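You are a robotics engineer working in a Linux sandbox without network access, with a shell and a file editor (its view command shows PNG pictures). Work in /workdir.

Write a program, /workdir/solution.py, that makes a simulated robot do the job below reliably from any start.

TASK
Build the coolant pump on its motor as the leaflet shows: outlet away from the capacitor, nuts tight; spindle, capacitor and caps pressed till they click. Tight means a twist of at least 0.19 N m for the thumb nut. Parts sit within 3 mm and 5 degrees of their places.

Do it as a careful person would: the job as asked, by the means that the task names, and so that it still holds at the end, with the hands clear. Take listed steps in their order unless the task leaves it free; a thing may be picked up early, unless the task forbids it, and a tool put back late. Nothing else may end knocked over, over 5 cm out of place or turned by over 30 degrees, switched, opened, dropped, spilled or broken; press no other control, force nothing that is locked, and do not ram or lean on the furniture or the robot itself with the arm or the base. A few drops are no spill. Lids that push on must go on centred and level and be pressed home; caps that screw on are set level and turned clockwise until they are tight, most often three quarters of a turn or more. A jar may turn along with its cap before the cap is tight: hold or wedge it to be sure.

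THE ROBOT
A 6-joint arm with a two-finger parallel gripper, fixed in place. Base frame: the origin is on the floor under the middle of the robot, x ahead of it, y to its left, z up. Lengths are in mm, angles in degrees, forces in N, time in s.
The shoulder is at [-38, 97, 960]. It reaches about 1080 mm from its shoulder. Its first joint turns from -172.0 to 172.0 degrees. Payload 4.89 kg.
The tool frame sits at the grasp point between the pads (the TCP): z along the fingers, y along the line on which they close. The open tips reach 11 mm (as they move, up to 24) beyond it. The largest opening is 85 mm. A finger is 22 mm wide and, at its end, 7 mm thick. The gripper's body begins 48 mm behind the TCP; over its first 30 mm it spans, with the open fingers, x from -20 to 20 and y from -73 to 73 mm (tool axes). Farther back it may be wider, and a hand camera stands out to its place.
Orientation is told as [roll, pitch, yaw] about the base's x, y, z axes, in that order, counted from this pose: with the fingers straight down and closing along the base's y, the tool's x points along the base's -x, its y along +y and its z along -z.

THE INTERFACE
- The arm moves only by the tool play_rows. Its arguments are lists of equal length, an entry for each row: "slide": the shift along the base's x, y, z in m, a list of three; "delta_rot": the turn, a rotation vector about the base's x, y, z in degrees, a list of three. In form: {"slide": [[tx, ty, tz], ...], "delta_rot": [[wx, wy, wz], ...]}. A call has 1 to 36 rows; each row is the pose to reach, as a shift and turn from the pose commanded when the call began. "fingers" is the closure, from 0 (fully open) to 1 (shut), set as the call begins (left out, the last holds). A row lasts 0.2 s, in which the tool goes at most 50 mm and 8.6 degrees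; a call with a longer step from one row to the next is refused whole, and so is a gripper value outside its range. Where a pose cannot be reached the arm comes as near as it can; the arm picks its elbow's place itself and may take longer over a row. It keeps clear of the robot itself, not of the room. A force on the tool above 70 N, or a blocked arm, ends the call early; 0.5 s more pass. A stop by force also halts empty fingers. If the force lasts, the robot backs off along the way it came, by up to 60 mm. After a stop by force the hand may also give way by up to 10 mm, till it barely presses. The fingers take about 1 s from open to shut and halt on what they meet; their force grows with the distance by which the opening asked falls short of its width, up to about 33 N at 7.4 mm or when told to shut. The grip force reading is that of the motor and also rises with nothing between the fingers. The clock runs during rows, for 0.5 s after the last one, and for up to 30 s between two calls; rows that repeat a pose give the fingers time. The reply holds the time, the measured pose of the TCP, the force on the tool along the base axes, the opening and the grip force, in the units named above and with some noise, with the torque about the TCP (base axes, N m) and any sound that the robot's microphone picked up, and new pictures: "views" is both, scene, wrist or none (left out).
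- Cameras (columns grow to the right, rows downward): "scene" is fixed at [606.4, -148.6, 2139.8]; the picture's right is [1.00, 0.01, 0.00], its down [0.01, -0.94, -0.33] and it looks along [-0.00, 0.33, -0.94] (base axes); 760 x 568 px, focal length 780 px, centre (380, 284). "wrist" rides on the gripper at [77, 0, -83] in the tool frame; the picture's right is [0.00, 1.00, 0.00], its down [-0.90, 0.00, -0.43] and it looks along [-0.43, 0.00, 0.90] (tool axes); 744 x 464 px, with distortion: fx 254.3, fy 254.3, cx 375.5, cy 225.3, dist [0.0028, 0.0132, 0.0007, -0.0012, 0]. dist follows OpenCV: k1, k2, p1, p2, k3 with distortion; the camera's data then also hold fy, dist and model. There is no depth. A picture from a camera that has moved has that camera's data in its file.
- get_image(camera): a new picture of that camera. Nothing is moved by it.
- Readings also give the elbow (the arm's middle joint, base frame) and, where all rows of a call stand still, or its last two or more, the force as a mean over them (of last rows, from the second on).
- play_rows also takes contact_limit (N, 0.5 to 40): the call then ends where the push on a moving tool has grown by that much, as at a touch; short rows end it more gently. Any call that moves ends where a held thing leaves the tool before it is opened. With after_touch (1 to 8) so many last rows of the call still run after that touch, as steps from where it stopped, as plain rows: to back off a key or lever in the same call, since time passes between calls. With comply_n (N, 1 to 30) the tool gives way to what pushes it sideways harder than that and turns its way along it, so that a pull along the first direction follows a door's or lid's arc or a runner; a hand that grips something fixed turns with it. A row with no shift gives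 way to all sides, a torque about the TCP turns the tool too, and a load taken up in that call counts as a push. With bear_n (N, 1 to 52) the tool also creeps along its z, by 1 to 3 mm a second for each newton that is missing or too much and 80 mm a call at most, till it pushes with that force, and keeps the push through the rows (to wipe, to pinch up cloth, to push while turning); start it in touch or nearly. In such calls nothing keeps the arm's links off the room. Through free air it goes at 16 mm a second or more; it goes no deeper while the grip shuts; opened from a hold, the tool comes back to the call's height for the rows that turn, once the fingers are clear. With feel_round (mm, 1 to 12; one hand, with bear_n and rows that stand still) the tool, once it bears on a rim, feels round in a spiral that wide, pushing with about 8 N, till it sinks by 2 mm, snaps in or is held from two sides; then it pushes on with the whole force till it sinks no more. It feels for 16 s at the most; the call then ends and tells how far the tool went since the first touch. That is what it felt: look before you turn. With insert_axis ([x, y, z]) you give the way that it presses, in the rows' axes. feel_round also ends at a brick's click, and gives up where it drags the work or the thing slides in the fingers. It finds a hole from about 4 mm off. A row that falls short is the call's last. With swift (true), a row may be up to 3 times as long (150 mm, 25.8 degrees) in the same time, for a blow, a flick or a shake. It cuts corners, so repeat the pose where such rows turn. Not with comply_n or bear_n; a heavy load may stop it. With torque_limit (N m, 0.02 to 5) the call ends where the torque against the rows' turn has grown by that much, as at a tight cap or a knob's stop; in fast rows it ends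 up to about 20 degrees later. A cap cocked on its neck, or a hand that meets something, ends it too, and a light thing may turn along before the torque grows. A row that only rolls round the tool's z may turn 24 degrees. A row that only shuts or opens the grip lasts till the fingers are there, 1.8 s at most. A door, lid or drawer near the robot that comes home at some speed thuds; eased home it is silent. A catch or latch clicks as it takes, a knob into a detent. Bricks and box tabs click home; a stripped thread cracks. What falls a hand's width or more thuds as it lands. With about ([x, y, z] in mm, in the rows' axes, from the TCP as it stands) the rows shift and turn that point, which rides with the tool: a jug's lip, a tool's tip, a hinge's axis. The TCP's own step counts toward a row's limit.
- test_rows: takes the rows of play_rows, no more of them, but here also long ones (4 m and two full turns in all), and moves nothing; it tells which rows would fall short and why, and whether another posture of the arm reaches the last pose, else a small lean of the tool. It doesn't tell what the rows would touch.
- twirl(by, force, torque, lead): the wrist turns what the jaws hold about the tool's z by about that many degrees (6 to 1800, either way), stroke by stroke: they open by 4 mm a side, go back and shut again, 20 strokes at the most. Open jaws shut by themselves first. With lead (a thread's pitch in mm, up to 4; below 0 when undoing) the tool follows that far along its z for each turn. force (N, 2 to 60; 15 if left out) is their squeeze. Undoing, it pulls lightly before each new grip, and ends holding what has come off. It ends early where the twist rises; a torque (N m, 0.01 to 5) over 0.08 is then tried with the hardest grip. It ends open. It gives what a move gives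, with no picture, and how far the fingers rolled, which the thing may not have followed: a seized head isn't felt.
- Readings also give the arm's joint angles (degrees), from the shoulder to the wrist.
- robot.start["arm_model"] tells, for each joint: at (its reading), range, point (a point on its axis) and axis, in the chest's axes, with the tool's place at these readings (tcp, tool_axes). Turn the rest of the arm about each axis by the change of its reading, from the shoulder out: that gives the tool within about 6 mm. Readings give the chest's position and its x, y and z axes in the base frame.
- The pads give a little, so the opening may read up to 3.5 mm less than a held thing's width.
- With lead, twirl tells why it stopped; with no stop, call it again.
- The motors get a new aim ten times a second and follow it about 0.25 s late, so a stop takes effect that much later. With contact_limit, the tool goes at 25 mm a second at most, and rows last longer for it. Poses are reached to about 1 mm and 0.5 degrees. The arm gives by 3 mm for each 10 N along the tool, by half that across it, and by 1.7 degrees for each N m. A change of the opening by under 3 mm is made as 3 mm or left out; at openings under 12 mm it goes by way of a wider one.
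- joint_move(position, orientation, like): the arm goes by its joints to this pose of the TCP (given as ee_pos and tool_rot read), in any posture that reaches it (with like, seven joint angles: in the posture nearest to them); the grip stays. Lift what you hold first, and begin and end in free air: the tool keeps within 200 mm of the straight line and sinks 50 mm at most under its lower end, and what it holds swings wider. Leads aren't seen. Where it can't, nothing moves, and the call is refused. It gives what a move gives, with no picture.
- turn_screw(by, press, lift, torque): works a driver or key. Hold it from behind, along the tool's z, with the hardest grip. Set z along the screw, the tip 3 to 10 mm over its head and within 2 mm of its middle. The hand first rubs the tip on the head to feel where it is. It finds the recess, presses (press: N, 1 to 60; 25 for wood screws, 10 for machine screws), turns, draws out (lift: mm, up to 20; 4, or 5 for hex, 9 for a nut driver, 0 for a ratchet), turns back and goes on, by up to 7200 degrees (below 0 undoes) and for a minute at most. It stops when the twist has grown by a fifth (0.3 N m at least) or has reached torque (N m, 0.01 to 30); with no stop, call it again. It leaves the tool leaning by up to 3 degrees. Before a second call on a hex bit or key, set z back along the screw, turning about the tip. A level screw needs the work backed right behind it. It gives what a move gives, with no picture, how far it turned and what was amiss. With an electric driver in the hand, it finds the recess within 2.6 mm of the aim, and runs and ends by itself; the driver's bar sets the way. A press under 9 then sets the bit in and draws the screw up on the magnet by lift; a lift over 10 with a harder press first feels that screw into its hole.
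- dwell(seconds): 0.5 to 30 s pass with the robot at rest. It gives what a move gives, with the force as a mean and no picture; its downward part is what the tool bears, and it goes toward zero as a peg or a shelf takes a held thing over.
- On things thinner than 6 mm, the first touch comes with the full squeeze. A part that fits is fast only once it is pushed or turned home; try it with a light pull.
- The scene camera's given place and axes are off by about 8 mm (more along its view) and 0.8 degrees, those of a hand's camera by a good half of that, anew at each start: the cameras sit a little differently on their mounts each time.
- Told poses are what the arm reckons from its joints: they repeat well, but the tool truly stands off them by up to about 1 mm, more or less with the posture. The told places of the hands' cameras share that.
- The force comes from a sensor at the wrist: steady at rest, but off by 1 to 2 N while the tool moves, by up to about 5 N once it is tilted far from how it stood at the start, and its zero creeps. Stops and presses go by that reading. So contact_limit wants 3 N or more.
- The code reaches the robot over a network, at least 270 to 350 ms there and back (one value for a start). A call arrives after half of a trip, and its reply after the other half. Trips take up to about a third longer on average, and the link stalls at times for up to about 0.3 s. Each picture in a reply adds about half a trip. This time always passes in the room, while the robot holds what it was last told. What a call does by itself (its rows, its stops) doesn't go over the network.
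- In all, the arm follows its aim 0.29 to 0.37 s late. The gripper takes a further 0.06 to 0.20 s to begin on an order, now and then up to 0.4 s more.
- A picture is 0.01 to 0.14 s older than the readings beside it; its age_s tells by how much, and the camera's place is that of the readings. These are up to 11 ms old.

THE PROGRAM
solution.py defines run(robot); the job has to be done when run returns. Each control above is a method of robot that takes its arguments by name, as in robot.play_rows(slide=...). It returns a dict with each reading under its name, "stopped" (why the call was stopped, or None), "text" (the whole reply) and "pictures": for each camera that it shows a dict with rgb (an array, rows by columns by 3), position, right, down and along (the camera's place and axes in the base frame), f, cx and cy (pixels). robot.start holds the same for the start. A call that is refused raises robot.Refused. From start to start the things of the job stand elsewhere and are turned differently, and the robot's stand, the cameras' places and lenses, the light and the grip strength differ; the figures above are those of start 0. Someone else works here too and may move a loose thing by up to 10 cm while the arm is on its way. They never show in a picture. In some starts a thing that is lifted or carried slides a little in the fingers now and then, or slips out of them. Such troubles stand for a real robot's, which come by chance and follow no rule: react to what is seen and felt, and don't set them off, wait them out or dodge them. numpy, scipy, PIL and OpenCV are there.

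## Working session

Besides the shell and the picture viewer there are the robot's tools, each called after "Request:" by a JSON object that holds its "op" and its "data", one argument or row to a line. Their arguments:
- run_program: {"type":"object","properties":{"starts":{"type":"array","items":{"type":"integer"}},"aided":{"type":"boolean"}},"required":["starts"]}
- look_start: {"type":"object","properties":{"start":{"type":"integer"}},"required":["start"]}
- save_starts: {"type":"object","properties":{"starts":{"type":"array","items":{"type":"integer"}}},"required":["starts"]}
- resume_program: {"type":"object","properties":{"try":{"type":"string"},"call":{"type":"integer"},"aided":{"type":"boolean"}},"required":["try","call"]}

Start 0 reads:
t: 0.0
ee_pos: [236.6, 368.4, 1035.0]
tool_rot: [0.0, 0.0, 0.0]
wrist_force: [0.0, 0.0, 0.0]
moment: [0.0, 0.0, 0.0]
gripper_width: 85.0
finger_force: 0.0
joint angles: [45.2, -12.7, 0.0, 117.2, 104.4, 90.0, 45.2]
elbow: [-11.2, -61.9, 1375.0]
chest position: [-0.0, 0.1, 960.0]
chest axes: [[1.0, 0.0002, 0.0], [-0.0002, 1.0, 0.0], [0.0, 0.0, 1.0]]
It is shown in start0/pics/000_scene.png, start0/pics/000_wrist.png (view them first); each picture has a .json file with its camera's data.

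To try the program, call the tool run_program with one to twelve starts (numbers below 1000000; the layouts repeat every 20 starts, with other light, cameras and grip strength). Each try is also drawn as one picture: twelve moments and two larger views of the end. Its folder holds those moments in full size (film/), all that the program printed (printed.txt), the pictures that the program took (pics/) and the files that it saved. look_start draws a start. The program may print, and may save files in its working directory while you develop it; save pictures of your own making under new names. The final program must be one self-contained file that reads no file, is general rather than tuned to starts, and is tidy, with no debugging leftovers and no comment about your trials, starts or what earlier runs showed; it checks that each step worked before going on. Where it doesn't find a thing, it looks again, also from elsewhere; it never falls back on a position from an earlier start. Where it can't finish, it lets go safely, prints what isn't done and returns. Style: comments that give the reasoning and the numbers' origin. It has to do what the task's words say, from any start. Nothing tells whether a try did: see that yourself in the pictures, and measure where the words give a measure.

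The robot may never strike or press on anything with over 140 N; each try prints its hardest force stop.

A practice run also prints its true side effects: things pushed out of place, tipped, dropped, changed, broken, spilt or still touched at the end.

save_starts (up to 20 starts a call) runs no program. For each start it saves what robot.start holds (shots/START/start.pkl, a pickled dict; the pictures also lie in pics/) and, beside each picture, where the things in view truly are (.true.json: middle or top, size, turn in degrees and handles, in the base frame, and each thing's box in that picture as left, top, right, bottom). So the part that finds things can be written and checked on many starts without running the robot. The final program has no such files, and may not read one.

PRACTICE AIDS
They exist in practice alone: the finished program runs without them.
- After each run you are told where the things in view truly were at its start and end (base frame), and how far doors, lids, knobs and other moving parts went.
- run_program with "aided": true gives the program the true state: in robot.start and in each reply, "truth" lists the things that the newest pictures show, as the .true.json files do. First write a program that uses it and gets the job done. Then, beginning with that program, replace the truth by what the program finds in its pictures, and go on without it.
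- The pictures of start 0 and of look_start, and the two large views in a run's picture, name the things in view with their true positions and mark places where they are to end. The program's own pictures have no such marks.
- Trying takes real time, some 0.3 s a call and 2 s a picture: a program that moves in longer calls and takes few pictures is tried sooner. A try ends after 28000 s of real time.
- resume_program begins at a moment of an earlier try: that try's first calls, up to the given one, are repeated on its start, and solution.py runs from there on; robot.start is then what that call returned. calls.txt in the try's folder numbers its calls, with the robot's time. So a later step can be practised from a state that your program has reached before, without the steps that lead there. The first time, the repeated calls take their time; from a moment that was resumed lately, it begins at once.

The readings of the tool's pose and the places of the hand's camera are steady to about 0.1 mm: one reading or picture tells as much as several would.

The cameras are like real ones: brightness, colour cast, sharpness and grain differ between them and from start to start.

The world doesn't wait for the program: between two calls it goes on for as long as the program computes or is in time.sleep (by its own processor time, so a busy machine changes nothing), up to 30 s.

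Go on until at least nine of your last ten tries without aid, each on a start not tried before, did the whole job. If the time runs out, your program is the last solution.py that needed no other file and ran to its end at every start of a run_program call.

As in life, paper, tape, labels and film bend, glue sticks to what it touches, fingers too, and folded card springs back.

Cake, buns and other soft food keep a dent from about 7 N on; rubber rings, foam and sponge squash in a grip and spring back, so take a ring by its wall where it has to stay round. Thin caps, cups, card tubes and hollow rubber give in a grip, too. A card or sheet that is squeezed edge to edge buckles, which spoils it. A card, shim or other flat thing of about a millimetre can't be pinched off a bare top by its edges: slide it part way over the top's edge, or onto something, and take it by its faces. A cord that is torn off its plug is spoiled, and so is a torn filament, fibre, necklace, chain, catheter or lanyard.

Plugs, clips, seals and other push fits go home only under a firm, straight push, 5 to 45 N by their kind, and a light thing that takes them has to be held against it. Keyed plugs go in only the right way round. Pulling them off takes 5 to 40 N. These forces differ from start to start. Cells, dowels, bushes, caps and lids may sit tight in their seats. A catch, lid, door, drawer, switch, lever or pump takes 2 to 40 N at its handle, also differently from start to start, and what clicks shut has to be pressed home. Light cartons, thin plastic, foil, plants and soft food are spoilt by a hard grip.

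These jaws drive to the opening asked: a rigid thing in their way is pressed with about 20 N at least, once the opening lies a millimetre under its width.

```bash
cd /workdir; ls -laR . | head -50; cat start0/pics/*.json; nproc; free -g; python3 -c "import cv2, scipy, numpy; print(cv2.__version__, scipy.__version__, numpy.__version__)"
```

```text
.:
total 16
drwxr-xr-x  4 agent agent 4096 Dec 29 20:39 .
drwxr-xr-x 22 root  root  4096 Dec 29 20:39 ..
drwxr-xr-x  2 agent agent 4096 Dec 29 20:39 pics
drwxr-xr-x  3 agent agent 4096 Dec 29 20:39 start0

./pics:
total 8
drwxr-xr-x 2 agent agent 4096 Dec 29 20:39 .
drwxr-xr-x 4 agent agent 4096 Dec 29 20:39 ..

./start0:
total 12
drwxr-xr-x 3 agent agent 4096 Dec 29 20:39 .
drwxr-xr-x 4 agent agent 4096 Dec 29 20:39 ..
drwxr-xr-x 2 agent agent 4096 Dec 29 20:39 pics

./start0/pics:
total 1164
drwxr-xr-x 2 agent agent   4096 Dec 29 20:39 .
drwxr-xr-x 3 agent agent   4096 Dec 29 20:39 ..
-rw-r--r-- 1 agent agent    194 Jan  1  1970 000_scene.json
-rw-r--r-- 1 agent agent 650434 Jan  1  1970 000_scene.png
-rw-r--r-- 1 agent agent    267 Jan  1  1970 000_wrist.json
-rw-r--r-- 1 agent agent 520823 Jan  1  1970 000_wrist.png
{"position": [606.4, -148.6, 2139.8], "right": [0.9999, 0.014, 0.0], "down": [0.0132, -0.9422, -0.3347], "along": [-0.0047, 0.3346, -0.9423], "f": 780.3, "cx": 380.0, "cy": 284.0, "age_s": 0.08}{"position": [160.6, 367.6, 1117.7], "right": [-0.0009, 1.0, 0.0016], "down": [0.9028, 0.0002, 0.43], "along": [0.43, 0.0018, -0.9028], "f": 254.3, "cx": 375.5, "cy": 225.3, "fy": 254.3, "dist": [0.0028, 0.0132, 0.0007, -0.0012, 0], "model": "radial", "age_s": 0.036}2
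               total        used        free      shared  buff/cache   available
Mem:               3           0           3           0           0           3
Swap:              0           0           0
4.12.0 1.16.1 2.3.5
```

View /workdir/start0/pics/000_scene.png

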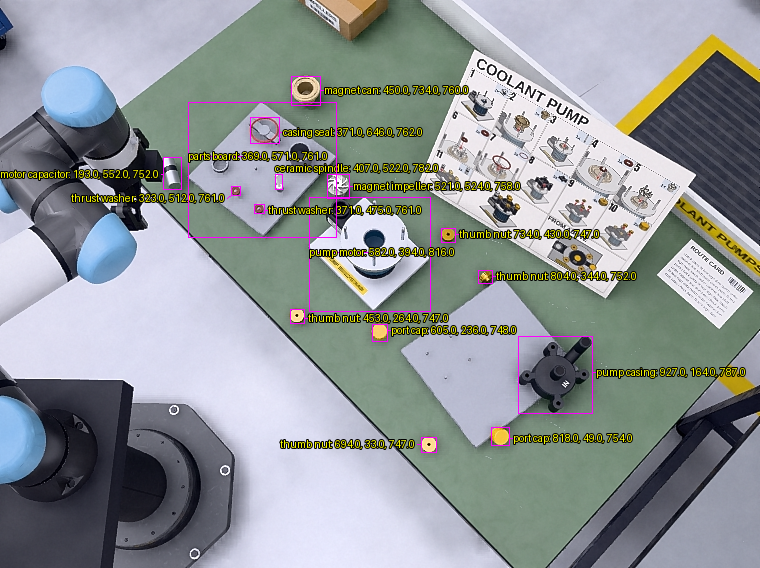

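View /workdir/start0/pics/000_wrist.png

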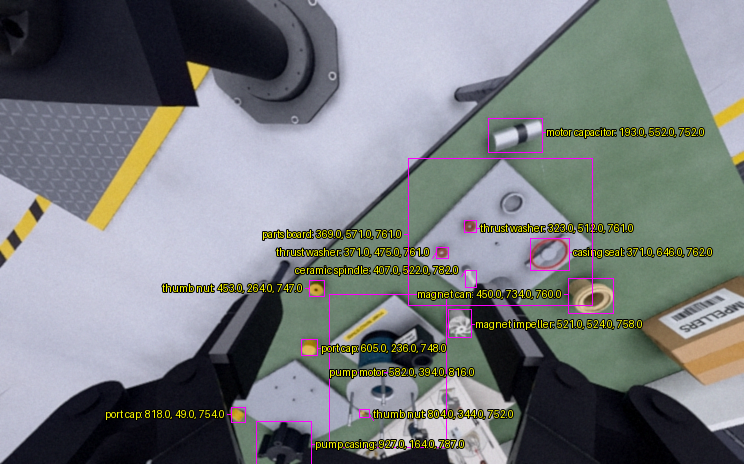

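Request:
{"op": "save_starts", "data": {
  "starts": [0,1,2,3,4,5,6,7,8,9,10,11,12,13,14,15,16,17,18,19]
}}

```text
shots/0: start.pkl, pics/000_scene.true.json, pics/000_wrist.true.json
shots/1: start.pkl, pics/000_scene.true.json, pics/000_wrist.true.json
shots/2: start.pkl, pics/000_scene.true.json, pics/000_wrist.true.json
shots/3: start.pkl, pics/000_scene.true.json, pics/000_wrist.true.json
shots/4: start.pkl, pics/000_scene.true.json, pics/000_wrist.true.json
shots/5: start.pkl, pics/000_scene.true.json, pics/000_wrist.true.json
shots/6: start.pkl, pics/000_scene.true.json, pics/000_wrist.true.json
shots/7: start.pkl, pics/000_scene.true.json, pics/000_wrist.true.json
shots/8: start.pkl, pics/000_scene.true.json, pics/000_wrist.true.json
shots/9: start.pkl, pics/000_scene.true.json, pics/000_wrist.true.json
shots/10: start.pkl, pics/000_scene.true.json, pics/000_wrist.true.json
shots/11: start.pkl, pics/000_scene.true.json, pics/000_wrist.true.json
shots/12: start.pkl, pics/000_scene.true.json, pics/000_wrist.true.json
shots/13: start.pkl, pics/000_scene.true.json, pics/000_wrist.true.json
shots/14: start.pkl, pics/000_scene.true.json, pics/000_wrist.true.json
shots/15: start.pkl, pics/000_scene.true.json, pics/000_wrist.true.json
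shots/16: start.pkl, pics/000_scene.true.json, pics/000_wrist.true.json
shots/17: start.pkl, pics/000_scene.true.json, pics/000_wrist.true.json
shots/18: start.pkl, pics/000_scene.true.json, pics/000_wrist.true.json
shots/19: start.pkl, pics/000_scene.true.json, pics/000_wrist.true.json
```

```bash
cd /workdir; ls -R shots/0; cat shots/0/pics/000_scene.true.json; echo; python3 -c "
import pickle
d=pickle.load(open('shots/0/start.pkl','rb'))
for k,v in d.items():
    if k=='pictures':
        for c,p in v.items():
            print(c,{a:(b if a!='rgb' else b.shape) for a,b in p.items()})
    else: print(k,v)
"
```

```text
shots/0:
pics
start.pkl

shots/0/pics:
000_scene.json
000_scene.png
000_scene.true.json
000_wrist.json
000_wrist.png
000_wrist.true.json
{"time_s": 0.0, "things": [{"name": "pump motor", "centre": [582.0, 394.0, 816.0], "size": [185.0, 150.0, 153.0], "yaw": -45.0, "tilt": 0, "foot_top_z": [740.0, 893.0], "box": [309, 197, 430, 311]}, {"name": "magnet can", "centre": [450.0, 734.0, 760.0], "size": [58.0, 58.0, 40.0], "yaw": -134.0, "tilt": 0, "foot_top_z": [740.0, 780.0], "box": [291, 76, 320, 105]}, {"name": "thrust washer", "centre": [371.0, 475.0, 761.0], "size": [18.0, 18.0, 3.0], "yaw": -38.0, "tilt": 0, "foot_top_z": [760.0, 763.0], "box": [254, 204, 264, 213]}, {"name": "magnet impeller", "centre": [521.0, 524.0, 758.0], "size": [42.0, 42.0, 36.0], "yaw": -145.0, "tilt": 0, "foot_top_z": [740.0, 776.0], "box": [327, 174, 349, 198]}, {"name": "thrust washer", "centre": [323.0, 512.0, 761.0], "size": [18.0, 18.0, 3.0], "yaw": -38.0, "tilt": 0, "foot_top_z": [760.0, 763.0], "box": [231, 186, 240, 195]}, {"name": "casing seal", "centre": [371.0, 646.0, 762.0], "size": [58.0, 58.0, 4.0], "yaw": -38.0, "tilt": 0, "foot_top_z": [760.0, 763.0], "box": [250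, 117, 279, 143]}, {"name": "pump casing", "centre": [927.0, 164.0, 787.0], "size": [125.0, 90.0, 74.0], "yaw": 47.0, "tilt": 0, "foot_top_z": [750.0, 824.0], "box": [518, 336, 592, 413]}, {"name": "ceramic spindle", "centre": [407.0, 522.0, 782.0], "size": [11.0, 11.0, 57.0], "yaw": -38.0, "tilt": 0, "foot_top_z": [754.0, 811.0], "box": [275, 174, 282, 189]}, {"name": "thumb nut", "centre": [804.0, 344.0, 752.0], "size": [25.0, 25.0, 15.0], "yaw": -142.0, "tilt": 90, "foot_top_z": [737.0, 767.0], "box": [478, 270, 492, 283]}, {"name": "thumb nut", "centre": [453.0, 264.0, 747.0], "size": [25.0, 25.0, 15.0], "yaw": -2.0, "tilt": 0, "foot_top_z": [740.0, 755.0], "box": [290, 309, 304, 323]}, {"name": "thumb nut", "centre": [694.0, 33.0, 747.0], "size": [25.0, 25.0, 15.0], "yaw": -13.0, "tilt": 0, "foot_top_z": [740.0, 755.0], "box": [421, 437, 436, 452]}, {"name": "thumb nut", "centre": [734.0, 430.0, 747.0], "size": [25.0, 25.0, 15.0], "yaw": 30.0, "tilt": 0, "foot_top_z": [740.0, 755.0], "box": [441, 228, 455, 242]}, {"name": "port cap", "centre": [818.0, 49.0, 754.0], "size": [28.0, 28.0, 16.0], "yaw": -108.0, "tilt": 33, "foot_top_z": [737.0, 772.0], "box": [491, 427, 509, 445]}, {"name": "port cap", "centre": [605.0, 236.0, 748.0], "size": [28.0, 28.0, 16.0], "yaw": -39.0, "tilt": 0, "foot_top_z": [740.0, 756.0], "box": [372, 324, 387, 341]}, {"name": "motor capacitor", "centre": [193.0, 552.0, 752.0], "size": [25.0, 25.0, 58.0], "yaw": -81.0, "tilt": 90, "foot_top_z": [740.0, 765.0], "box": [163, 157, 181, 189]}, {"name": "parts board", "centre": [369.0, 571.0, 761.0], "size": [200.0, 220.0, 42.0], "yaw": -38.0, "tilt": 0, "foot_top_z": [740.0, 782.0], "box": [188, 102, 336, 237]}]}
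stopped None
text t: 0.0
ee_pos: [236.6, 368.4, 1035.0]
tool_rot: [0.0, 0.0, 0.0]
wrist_force: [0.0, 0.0, 0.0]
moment: [0.0, 0.0, 0.0]
gripper_width: 85.0
finger_force: 0.0
joint angles: [45.2, -12.7, 0.0, 117.2, 104.4, 90.0, 45.2]
elbow: [-11.2, -61.9, 1375.0]
chest position: [-0.0, 0.1, 960.0]
chest axes: [[1.0, 0.0002, 0.0], [-0.0002, 1.0, 0.0], [0.0, 0.0, 1.0]]
t 0.0
ee_pos [236.6, 368.4, 1035.0]
tool_rot [0.0, 0.0, 0.0]
wrist_force [0.0, 0.0, 0.0]
moment [0.0, 0.0, 0.0]
gripper_width 85.0
finger_force 0.0
joint angles [45.2, -12.7, 0.0, 117.2, 104.4, 90.0, 45.2]
elbow [-11.2, -61.9, 1375.0]
chest position [-0.0, 0.1, 960.0]
chest axes [[1.0, 0.0002, 0.0], [-0.0002, 1.0, 0.0], [0.0, 0.0, 1.0]]
scene {'position': array([ 606.4, -148.6, 2139.8]), 'right': array([0.9999, 0.014 , 0.    ]), 'down': array([ 0.0132, -0.9422, -0.3347]), 'along': array([-0.0047,  0.3346, -0.9423]), 'f': 780.3, 'cx': 380.0, 'cy': 284.0, 'age_s': 0.08, 'rgb': (568, 760, 3)}
wrist {'position': array([ 160.6,  367.6, 1117.7]), 'right': array([-9.0e-04,  1.0e+00,  1.6e-03]), 'down': array([9.028e-01, 2.000e-04, 4.300e-01]), 'along': array([ 0.43  ,  0.0018, -0.9028]), 'f': 254.3, 'cx': 375.5, 'cy': 225.3, 'fy': 254.3, 'dist': array([ 0.0028,  0.0132,  0.0007, -0.0012,  0.    ]), 'model': 'radial', 'age_s': 0.036, 'rgb': (464, 744, 3)}
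arm_model {'at': [45.22, -12.73, 0.0, 117.17, 104.44, 89.97, 45.19], 'range': [[-170.0, 170.0], [-95.0, 112.0], [0.0, 0.0], [2.0, 164.0], [-66.0, 273.0], [-170.0, 170.0], [-175.0, 175.0]], 'point': [[60.0, 0.0, 0.0], [-38.0, 97.2, 0.0], [-38.0, 97.2, 0.0], [-10.9, -61.5, 414.6], [256.5, 207.9, 316.8], [166.3, 297.4, 316.8], [236.7, 368.4, 216.8]], 'axis': [[0.0, 0.0, 1.0], [-0.7098, 0.7044, 0.0], [0.0, 0.0, 0.0], [-0.7098, 0.7044, 0.0], [0.7098, -0.7044, 0.0], [-0.7044, -0.7098, -0.0001], [-0.0004, 0.0005, -1.0]], 'slides': [False, False, False, False, False, False, False], 'tcp': [236.7, 368.5, 74.8], 'tool_axes': [[-1.0, -0.0005, 0.0004], [-0.0005, 1.0, 0.0005], [-0.0004, 0.0005, -1.0]]}
```

```bash
cd /workdir; python3 -c "
import json,pickle
for s in range(20):
    d=json.load(open(f'shots/{s}/pics/000_scene.true.json'))
    st=pickle.load(open(f'shots/{s}/start.pkl','rb'))
    print('---',s,st['ee_pos'],st['tool_rot'],st['chest position'],st['scene']['position'] if 'scene' in st else st['pictures']['scene']['position'], st['pictures']['wrist']['f'],st['pictures']['wrist']['rgb'].shape,st['pictures']['scene']['rgb'].shape)
    for t in d['things']:
        print('  ',t['name'],t['centre'],t['size'],t['yaw'],t['tilt'],t['foot_top_z'],{k:v for k,v in t.items() if k not in ('name','centre','size','yaw','tilt','foot_top_z','box')} or '')
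" > all_truth.txt; head -130 all_truth.txt; grep -- --- all_truth.txt
```

```text
--- 0 [236.6, 368.4, 1035.0] [0.0, 0.0, 0.0] [-0.0, 0.1, 960.0] [ 606.4 -148.6 2139.8] 254.3 (464, 744, 3) (568, 760, 3)
   pump motor [582.0, 394.0, 816.0] [185.0, 150.0, 153.0] -45.0 0 [740.0, 893.0] 
   magnet can [450.0, 734.0, 760.0] [58.0, 58.0, 40.0] -134.0 0 [740.0, 780.0] 
   thrust washer [371.0, 475.0, 761.0] [18.0, 18.0, 3.0] -38.0 0 [760.0, 763.0] 
   magnet impeller [521.0, 524.0, 758.0] [42.0, 42.0, 36.0] -145.0 0 [740.0, 776.0] 
   thrust washer [323.0, 512.0, 761.0] [18.0, 18.0, 3.0] -38.0 0 [760.0, 763.0] 
   casing seal [371.0, 646.0, 762.0] [58.0, 58.0, 4.0] -38.0 0 [760.0, 763.0] 
   pump casing [927.0, 164.0, 787.0] [125.0, 90.0, 74.0] 47.0 0 [750.0, 824.0] 
   ceramic spindle [407.0, 522.0, 782.0] [11.0, 11.0, 57.0] -38.0 0 [754.0, 811.0] 
   thumb nut [804.0, 344.0, 752.0] [25.0, 25.0, 15.0] -142.0 90 [737.0, 767.0] 
   thumb nut [453.0, 264.0, 747.0] [25.0, 25.0, 15.0] -2.0 0 [740.0, 755.0] 
   thumb nut [694.0, 33.0, 747.0] [25.0, 25.0, 15.0] -13.0 0 [740.0, 755.0] 
   thumb nut [734.0, 430.0, 747.0] [25.0, 25.0, 15.0] 30.0 0 [740.0, 755.0] 
   port cap [818.0, 49.0, 754.0] [28.0, 28.0, 16.0] -108.0 33 [737.0, 772.0] 
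   port cap [605.0, 236.0, 748.0] [28.0, 28.0, 16.0] -39.0 0 [740.0, 756.0] 
   motor capacitor [193.0, 552.0, 752.0] [25.0, 25.0, 58.0] -81.0 90 [740.0, 765.0] 
   parts board [369.0, 571.0, 761.0] [200.0, 220.0, 42.0] -38.0 0 [740.0, 782.0] 
--- 1 [426.1, 226.9, 1120.1] [0.0, -0.1, 0.0] [0.1, -0.0, 960.0] [ 102.8  293.3 1804.4] 254.3 (464, 744, 3) (568, 760, 3)
   pump motor [518.0, 434.0, 816.0] [185.0, 150.0, 153.0] 54.0 0 [740.0, 893.0] 
   magnet can [129.0, 619.0, 760.0] [58.0, 58.0, 40.0] -46.0 0 [740.0, 780.0] 
   thrust washer [258.0, 470.0, 761.0] [18.0, 18.0, 3.0] -45.0 0 [760.0, 763.0] 
   magnet impeller [225.0, 370.0, 758.0] [42.0, 42.0, 36.0] -87.0 0 [740.0, 776.0] 
   thrust washer [216.0, 513.0, 761.0] [18.0, 18.0, 3.0] -45.0 0 [760.0, 763.0] 
   casing seal [279.0, 640.0, 762.0] [58.0, 58.0, 4.0] -45.0 0 [760.0, 763.0] 
   pump casing [449.0, 218.0, 781.0] [125.0, 90.0, 74.0] 171.0 10 [734.0, 828.0] 
   ceramic spindle [301.0, 513.0, 782.0] [11.0, 11.0, 57.0] -45.0 0 [754.0, 811.0] 
   thumb nut [321.0, 378.0, 747.0] [25.0, 25.0, 15.0] 81.0 0 [740.0, 755.0] 
   thumb nut [597.0, 144.0, 757.0] [25.0, 25.0, 15.0] 88.0 0 [750.0, 765.0] 
   thumb nut [779.0, 348.0, 747.0] [25.0, 25.0, 15.0] 36.0 0 [740.0, 755.0] 
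   thumb nut [262.0, 316.0, 747.0] [25.0, 25.0, 15.0] -18.0 0 [740.0, 755.0] 
   port cap [688.0, 381.0, 748.0] [28.0, 28.0, 16.0] 76.0 180 [740.0, 756.0] 
   port cap [375.0, 351.0, 748.0] [28.0, 28.0, 16.0] 177.0 0 [740.0, 756.0] 
   motor capacitor [408.0, 624.0, 752.0] [25.0, 25.0, 58.0] -45.0 90 [740.0, 765.0] 
   parts board [642.0, 183.0, 748.0] [220.0, 240.0, 17.0] -49.0 0 [740.0, 757.0] 
--- 2 [255.4, 559.4, 1092.5] [0.0, 0.0, 0.1] [0.0, -0.1, 960.1] [-341.7  599.9 1418.2] 254.3 (464, 744, 3) (568, 760, 3)
   pump motor [330.0, 437.0, 816.0] [185.0, 150.0, 153.0] 168.0 0 [740.0, 893.0] 
   magnet can [544.0, 518.0, 760.0] [58.0, 58.0, 40.0] 140.0 0 [740.0, 780.0] 
   thrust washer [221.0, 609.0, 761.0] [18.0, 18.0, 3.0] -42.0 0 [760.0, 763.0] 
   magnet impeller [432.0, 671.0, 758.0] [42.0, 42.0, 36.0] -167.0 0 [740.0, 776.0] 
   thrust washer [177.0, 649.0, 761.0] [18.0, 18.0, 3.0] -42.0 0 [760.0, 763.0] 
   casing seal [234.0, 779.0, 762.0] [58.0, 58.0, 4.0] -42.0 0 [760.0, 763.0] 
   pump casing [655.0, 335.0, 787.0] [125.0, 90.0, 74.0] -61.0 0 [750.0, 824.0] 
   ceramic spindle [261.0, 653.0, 782.0] [11.0, 11.0, 57.0] -42.0 0 [754.0, 811.0] 
   thumb nut [598.0, 266.0, 757.0] [25.0, 25.0, 15.0] -115.0 0 [750.0, 765.0] 
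   thumb nut [535.0, 211.0, 757.0] [25.0, 25.0, 15.0] 104.0 0 [750.0, 765.0] 
   thumb nut [659.0, 192.0, 757.0] [25.0, 25.0, 15.0] 21.0 0 [750.0, 765.0] 
   thumb nut [452.0, 566.0, 747.0] [25.0, 25.0, 15.0] -31.0 0 [740.0, 755.0] 
   port cap [617.0, 154.0, 758.0] [28.0, 28.0, 16.0] -141.0 0 [750.0, 766.0] 
   port cap [382.0, 279.0, 748.0] [28.0, 28.0, 16.0] -39.0 0 [740.0, 756.0] 
   motor capacitor [100.0, 622.0, 752.0] [25.0, 25.0, 58.0] -82.0 90 [736.0, 768.0] 
   parts board [227.0, 705.0, 761.0] [200.0, 220.0, 42.0] -42.0 0 [740.0, 782.0] 
--- 3 [627.0, 78.1, 1097.6] [0.0, 0.0, 0.0] [0.0, 0.1, 960.0] [-185.6  477.6 1525. ] 254.3 (464, 744, 3) (568, 760, 3)
   pump motor [485.0, 357.0, 816.0] [185.0, 150.0, 153.0] 50.0 0 [740.0, 893.0] 
   magnet can [216.0, 535.0, 760.0] [58.0, 58.0, 40.0] 147.0 0 [740.0, 780.0] 
   thrust washer [324.0, 593.0, 761.0] [18.0, 18.0, 3.0] -35.0 0 [760.0, 763.0] 
   magnet impeller [616.0, 566.0, 758.0] [42.0, 42.0, 36.0] 103.0 0 [740.0, 776.0] 
   thrust washer [275.0, 627.0, 761.0] [18.0, 18.0, 3.0] -35.0 0 [760.0, 763.0] 
   casing seal [317.0, 763.0, 762.0] [58.0, 58.0, 4.0] -35.0 0 [760.0, 763.0] 
   pump casing [762.0, 368.0, 787.0] [125.0, 90.0, 74.0] -139.0 0 [750.0, 824.0] 
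   ceramic spindle [359.0, 641.0, 782.0] [11.0, 11.0, 57.0] -35.0 0 [754.0, 811.0] 
   thumb nut [860.0, 345.0, 752.0] [25.0, 25.0, 15.0] -137.0 54 [737.0, 766.0] 
   thumb nut [400.0, 457.0, 747.0] [25.0, 25.0, 15.0] 166.0 0 [740.0, 755.0] 
   thumb nut [618.0, 173.0, 747.0] [25.0, 25.0, 15.0] -3.0 0 [740.0, 755.0] 
   thumb nut [850.0, 225.0, 751.0] [25.0, 25.0, 15.0] -125.0 55 [734.0, 768.0] 
   port cap [565.0, 202.0, 748.0] [28.0, 28.0, 16.0] -136.0 0 [740.0, 756.0] 
   port cap [614.0, 480.0, 748.0] [28.0, 28.0, 16.0] 150.0 0 [740.0, 756.0] 
   motor capacitor [188.0, 662.0, 762.0] [25.0, 25.0, 58.0] -172.0 90 [750.0, 775.0] 
   parts board [740.0, 284.0, 748.0] [220.0, 240.0, 17.0] -47.0 0 [740.0, 757.0] 
--- 4 [33.4, 523.6, 1050.2] [0.0, 0.0, 0.0] [-0.0, -0.1, 960.1] [ 148.7 -120.1 2154.8] 254.3 (464, 744, 3) (568, 760, 3)
   pump motor [443.0, 442.0, 816.0] [185.0, 150.0, 153.0] 60.0 0 [740.0, 893.0] 
   magnet can [206.0, 433.0, 760.0] [58.0, 58.0, 40.0] -154.0 0 [740.0, 780.0] 
   thrust washer [249.0, 488.0, 761.0] [18.0, 18.0, 3.0] -49.0 0 [760.0, 763.0] 
   magnet impeller [282.0, 816.0, 758.0] [42.0, 42.0, 36.0] -38.0 0 [740.0, 776.0] 
   thrust washer [210.0, 533.0, 761.0] [18.0, 18.0, 3.0] -49.0 0 [760.0, 763.0] 
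   casing seal [282.0, 656.0, 762.0] [58.0, 58.0, 4.0] -49.0 0 [760.0, 763.0] 
   pump casing [758.0, 258.0, 784.0] [125.0, 90.0, 74.0] 98.0 9 [736.0, 832.0] 
   ceramic spindle [294.0, 527.0, 782.0] [11.0, 11.0, 57.0] -49.0 0 [754.0, 811.0] 
   thumb nut [369.0, 316.0, 747.0] [25.0, 25.0, 15.0] -12.0 0 [740.0, 755.0] 
   thumb nut [361.0, 246.0, 747.0] [25.0, 25.0, 15.0] 151.0 0 [740.0, 755.0] 
   thumb nut [530.0, 58.0, 747.0] [25.0, 25.0, 15.0] 7.0 0 [740.0, 755.0] 
   thumb nut [411.0, 168.0, 747.0] [25.0, 25.0, 15.0] 40.0 0 [740.0, 755.0] 
   port cap [557.0, 344.0, 748.0] [28.0, 28.0, 16.0] -94.0 180 [740.0, 756.0] 
   port cap [424.0, 228.0, 748.0] [28.0, 28.0, 16.0] -143.0 0 [740.0, 756.0] 
   motor capacitor [368.0, 702.0, 752.0] [25.0, 25.0, 58.0] 83.0 90 [735.0, 769.0] 
   parts board [267.0, 582.0, 761.0] [200.0, 220.0, 42.0] -49.0 0 [740.0, 782.0] 
--- 5 [561.6, 121.8, 1077.2] [-0.1, 0.0, 0.1] [-0.0, 0.1, 960.1] [-244.4  432.3 1465.4] 254.3 (464, 744, 3) (568, 760, 3)
   pump motor [433.0, 307.0, 816.0] [185.0, 150.0, 153.0] 46.0 0 [740.0, 893.0] 
   magnet can [113.0, 450.0, 763.0] [58.0, 58.0, 40.0] -180.0 69 [722.0, 805.0] 
   thrust washer [273.0, 383.0, 761.0] [18.0, 18.0, 3.0] -50.0 0 [760.0, 763.0] 
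   magnet impeller [351.0, 661.0, 758.0] [42.0, 42.0, 36.0] -62.0 0 [740.0, 776.0] 
   thrust washer [235.0, 429.0, 761.0] [18.0, 18.0, 3.0] -50.0 0 [760.0, 763.0] 
   casing seal [310.0, 550.0, 762.0] [58.0, 58.0, 4.0] -50.0 0 [760.0, 763.0] 
   pump casing [725.0, 231.0, 787.0] [125.0, 90.0, 74.0] -165.0 0 [750.0, 824.0] 
   ceramic spindle [319.0, 422.0, 782.0] [11.0, 11.0, 57.0] -50.0 0 [754.0, 811.0] 
   thumb nut [654.0, -53.0, 747.0] [25.0, 25.0, 15.0] 141.0 0 [740.0, 755.0] 
   thumb nut [553.0, 497.0, 747.0] [25.0, 25.0, 15.0] -77.0 0 [740.0, 755.0] 
   thumb nut [777.0, 128.0, 757.0] [25.0, 25.0, 15.0] 32.0 0 [750.0, 765.0] 
   thumb nut [593.0, 378.0, 747.0] [25.0, 25.0, 15.0] 100.0 0 [740.0, 755.0] 
   port cap [705.0, 14.0, 754.0] [28.0, 28.0, 16.0] -11.0 28 [738.0, 770.0] 
   port cap [488.0, 185.0, 748.0] [28.0, 28.0, 16.0] 114.0 0 [740.0, 756.0] 
   motor capacitor [482.0, 523.0, 752.0] [25.0, 25.0, 58.0] 150.0 90 [740.0, 765.0] 
   parts board [679.0, 160.0, 748.0] [220.0, 240.0, 17.0] -44.0 0 [740.0, 757.0] 
--- 6 [591.9, -8.6, 1061.6] [-0.1, -0.1, 0.1] [0.2, -0.1, 959.9] [ 381.7  110.6 1829.9] 254.3 (464, 744, 3) (568, 760, 3)
   pump motor [621.0, 488.0, 816.0] [185.0, 150.0, 153.0] 50.0 0 [740.0, 893.0] 
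   magnet can [235.0, 544.0, 760.0] [58.0, 58.0, 40.0] -36.0 0 [740.0, 780.0] 
   thrust washer [391.0, 519.0, 761.0] [18.0, 18.0, 3.0] -33.0 0 [760.0, 763.0] 
   magnet impeller [520.0, 393.0, 758.0] [42.0, 42.0, 36.0] 36.0 0 [740.0, 776.0] 
   thrust washer [340.0, 551.0, 761.0] [18.0, 18.0, 3.0] -33.0 0 [760.0, 763.0] 
   casing seal [375.0, 689.0, 762.0] [58.0, 58.0, 4.0] -33.0 0 [760.0, 763.0] 
   pump casing [829.0, 307.0, 787.0] [125.0, 90.0, 74.0] -67.0 0 [750.0, 824.0] 
   ceramic spindle [423.0, 569.0, 782.0] [11.0, 11.0, 57.0] -33.0 0 [754.0, 811.0] 
   thumb nut [581.0, 219.0, 747.0] [25.0, 25.0, 15.0] 127.0 0 [740.0, 755.0] 
   thumb nut [791.0, 69.0, 747.0] [25.0, 25.0, 15.0] 126.0 0 [740.0, 755.0] 
   thumb nut [764.0, 455.0, 747.0] [25.0, 25.0, 15.0] -92.0 0 [740.0, 755.0] 
   thumb nut [753.0, 132.0, 757.0] [25.0, 25.0, 15.0] 102.0 0 [750.0, 765.0] 
   port cap [698.0, 388.0, 748.0] [28.0, 28.0, 16.0] 14.0 0 [740.0, 756.0] 
   port cap [636.0, 229.0, 754.0] [28.0, 28.0, 16.0] -149.0 33 [738.0, 770.0] 
   motor capacitor [497.0, 624.0, 762.0] [25.0, 25.0, 58.0] -48.0 90 [750.0, 775.0] 
--- 7 [25.1, 445.1, 1125.6] [0.0, 0.0, 0.0] [0.3, -0.2, 960.1] [ 420.   312.1 1859.3] 254.3 (464, 744, 3) (568, 760, 3)
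   pump motor [524.0, 559.0, 816.0] [185.0, 150.0, 153.0] -46.0 0 [740.0, 893.0] 
   magnet can [222.0, 686.0, 770.0] [58.0, 58.0, 40.0] 123.0 0 [750.0, 790.0] 
   thrust washer [327.0, 609.0, 761.0] [18.0, 18.0, 3.0] -49.0 0 [760.0, 763.0] 
   magnet impeller [647.0, 617.0, 758.0] [42.0, 42.0, 36.0] -18.0 0 [740.0, 776.0] 
   thrust washer [287.0, 654.0, 761.0] [18.0, 18.0, 3.0] -49.0 0 [760.0, 763.0] 
   casing seal [360.0, 777.0, 762.0] [58.0, 58.0, 4.0] -49.0 0 [760.0, 763.0] 
   pump casing [722.0, 464.0, 787.0] [125.0, 90.0, 74.0] -127.0 0 [750.0, 824.0] 
   ceramic spindle [372.0, 648.0, 782.0] [11.0, 11.0, 57.0] -49.0 0 [754.0, 811.0] 
   thumb nut [869.0, 264.0, 747.0] [25.0, 25.0, 15.0] 108.0 180 [740.0, 755.0] 
   thumb nut [385.0, 529.0, 747.0] [25.0, 25.0, 15.0] 136.0 0 [740.0, 755.0] 
   thumb nut [690.0, 316.0, 757.0] [25.0, 25.0, 15.0] 82.0 0 [750.0, 765.0] 
--- 0 [236.6, 368.4, 1035.0] [0.0, 0.0, 0.0] [-0.0, 0.1, 960.0] [ 606.4 -148.6 2139.8] 254.3 (464, 744, 3) (568, 760, 3)
--- 1 [426.1, 226.9, 1120.1] [0.0, -0.1, 0.0] [0.1, -0.0, 960.0] [ 102.8  293.3 1804.4] 254.3 (464, 744, 3) (568, 760, 3)
--- 2 [255.4, 559.4, 1092.5] [0.0, 0.0, 0.1] [0.0, -0.1, 960.1] [-341.7  599.9 1418.2] 254.3 (464, 744, 3) (568, 760, 3)
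--- 3 [627.0, 78.1, 1097.6] [0.0, 0.0, 0.0] [0.0, 0.1, 960.0] [-185.6  477.6 1525. ] 254.3 (464, 744, 3) (568, 760, 3)
--- 4 [33.4, 523.6, 1050.2] [0.0, 0.0, 0.0] [-0.0, -0.1, 960.1] [ 148.7 -120.1 2154.8] 254.3 (464, 744, 3) (568, 760, 3)
--- 5 [561.6, 121.8, 1077.2] [-0.1, 0.0, 0.1] [-0.0, 0.1, 960.1] [-244.4  432.3 1465.4] 254.3 (464, 744, 3) (568, 760, 3)
--- 6 [591.9, -8.6, 1061.6] [-0.1, -0.1, 0.1] [0.2, -0.1, 959.9] [ 381.7  110.6 1829.9] 254.3 (464, 744, 3) (568, 760, 3)
--- 7 [25.1, 445.1, 1125.6] [0.0, 0.0, 0.0] [0.3, -0.2, 960.1] [ 420.   312.1 1859.3] 254.3 (464, 744, 3) (568, 760, 3)
--- 8 [430.8, 235.0, 1120.2] [0.0, -0.1, 0.0] [0.1, -0.2, 960.1] [ 197.3  297.1 1825.8] 254.3 (464, 744, 3) (568, 760, 3)
--- 9 [62.8, 456.5, 1083.8] [0.0, 0.0, 0.1] [-0.2, 0.0, 960.1] [ 653.3 -595.8 1641.5] 254.3 (464, 744, 3) (568, 760, 3)
--- 10 [364.6, 398.9, 1111.7] [0.0, 0.0, 0.0] [-0.0, 0.0, 959.9] [ 547.8  127.8 1872.6] 254.3 (464, 744, 3) (568, 760, 3)
--- 11 [545.4, 140.6, 1034.4] [0.0, 0.0, 0.0] [0.0, 0.1, 960.1] [ 289.9  307.3 1817.8] 254.3 (464, 744, 3) (568, 760, 3)
--- 12 [245.7, 423.5, 1097.8] [0.0, 0.0, -0.1] [0.0, -0.1, 959.9] [ 457.    -5.8 1841.1] 254.3 (464, 744, 3) (568, 760, 3)
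--- 13 [351.2, 505.8, 1125.7] [0.0, 0.0, 0.1] [0.0, 0.1, 959.9] [ 342.6 -150.8 1831.1] 254.3 (464, 744, 3) (568, 760, 3)
--- 14 [575.0, -78.8, 1043.3] [0.0, 0.0, 0.0] [-0.1, 0.1, 960.0] [ 269.   191.7 1831.4] 254.3 (464, 744, 3) (568, 760, 3)
--- 15 [560.2, 18.5, 1033.7] [0.0, 0.0, 0.0] [-0.1, 0.0, 960.1] [ 227.1  343.4 1796.8] 254.3 (464, 744, 3) (568, 760, 3)
--- 16 [524.6, 362.7, 1117.5] [0.0, 0.0, 0.0] [-0.0, -0.0, 959.9] [-171.8  571.4 1596.4] 254.3 (464, 744, 3) (568, 760, 3)
--- 17 [580.3, 257.9, 1096.0] [0.0, 0.0, 0.0] [-0.1, 0.0, 960.3] [-184.7  375.1 1522.9] 254.3 (464, 744, 3) (568, 760, 3)
--- 18 [332.2, 528.1, 1095.3] [-0.2, -0.2, -0.2] [-0.0, -0.0, 960.1] [ 511.8    6.1 1792.6] 254.3 (464, 744, 3) (568, 760, 3)
--- 19 [560.4, 21.1, 1032.7] [0.1, 0.0, -0.1] [-0.1, -0.0, 960.1] [  98.6  214.1 1838.6] 254.3 (464, 744, 3) (568, 760, 3)
```

```bash
cd /workdir; mkdir -p v; python3 -c "
import pickle,cv2,numpy as np
ims=[]
for s in range(20):
    st=pickle.load(open(f'shots/{s}/start.pkl','rb'))
    im=st['pictures']['scene']['rgb'][:,:,::-1].copy()
    im=cv2.resize(im,(760,568))
    cv2.putText(im,str(s),(10,30),0,1,(0,0,255),2)
    ims.append(im)
for k in range(5):
    a=ims[4*k:4*k+4]
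    cv2.imwrite(f'v/sc{k}.png',np.vstack([np.hstack(a[:2]),np.hstack(a[2:])]))
"
```

```text
(no output)
```

```bash
cd /workdir; python3 -c "
import json,pickle,collections
by=collections.defaultdict(list)
for s in range(20):
    th={}
    for c in ('scene','wrist'):
        d=json.load(open(f'shots/{s}/pics/000_{c}.true.json'))
        for t in d['things']:
            th[(t['name'],tuple(t['centre']))]=t
    for t in th.values():
        by[t['name']].append((s,t['tilt'],int(t['centre'][2]),int(t['yaw'])))
for k,v in by.items():
    print(k,len(v))
    if k in ('pump motor',): print(v)
    else: print('   ',[(a[0],a[1],a[2]) for a in v if a[1]!=0])
"
```

```text
pump motor 20
[(0, 0, 816, -45), (1, 0, 816, 54), (2, 0, 816, 168), (3, 0, 816, 50), (4, 0, 816, 60), (5, 0, 816, 46), (6, 0, 816, 50), (7, 0, 816, -46), (8, 0, 816, 47), (9, 0, 816, 44), (10, 0, 816, -45), (11, 0, 816, -53), (12, 0, 816, -48), (13, 0, 816, -50), (14, 0, 816, -179), (15, 0, 816, 46), (16, 0, 816, 25), (17, 0, 816, 131), (18, 0, 816, 16), (19, 0, 816, -49)]
magnet can 20
    [(5, 69, 763), (9, 68, 763)]
thrust washer 40
    []
magnet impeller 20
    [(8, 76, 758)]
casing seal 20
    []
pump casing 20
    [(1, 10, 781), (4, 9, 784), (8, 8, 783), (13, 9, 781)]
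ceramic spindle 20
    []
thumb nut 80
    [(0, 90, 752), (3, 54, 752), (3, 55, 751), (7, 180, 747), (14, 55, 751), (15, 8, 758)]
port cap 40
    [(0, 33, 754), (1, 180, 748), (4, 180, 748), (5, 28, 754), (6, 33, 754), (8, 32, 754), (9, 26, 753), (14, 31, 754), (14, 26, 753)]
motor capacitor 20
    [(0, 90, 752), (1, 90, 752), (2, 90, 752), (3, 90, 762), (4, 90, 752), (5, 90, 752), (6, 90, 762), (7, 90, 752), (8, 90, 752), (9, 90, 752), (10, 90, 753), (11, 90, 762), (12, 90, 753), (13, 90, 762), (14, 102, 758), (15, 90, 762), (16, 90, 752), (17, 90, 753), (18, 90, 762), (19, 90, 753)]
parts board 16
    []
```

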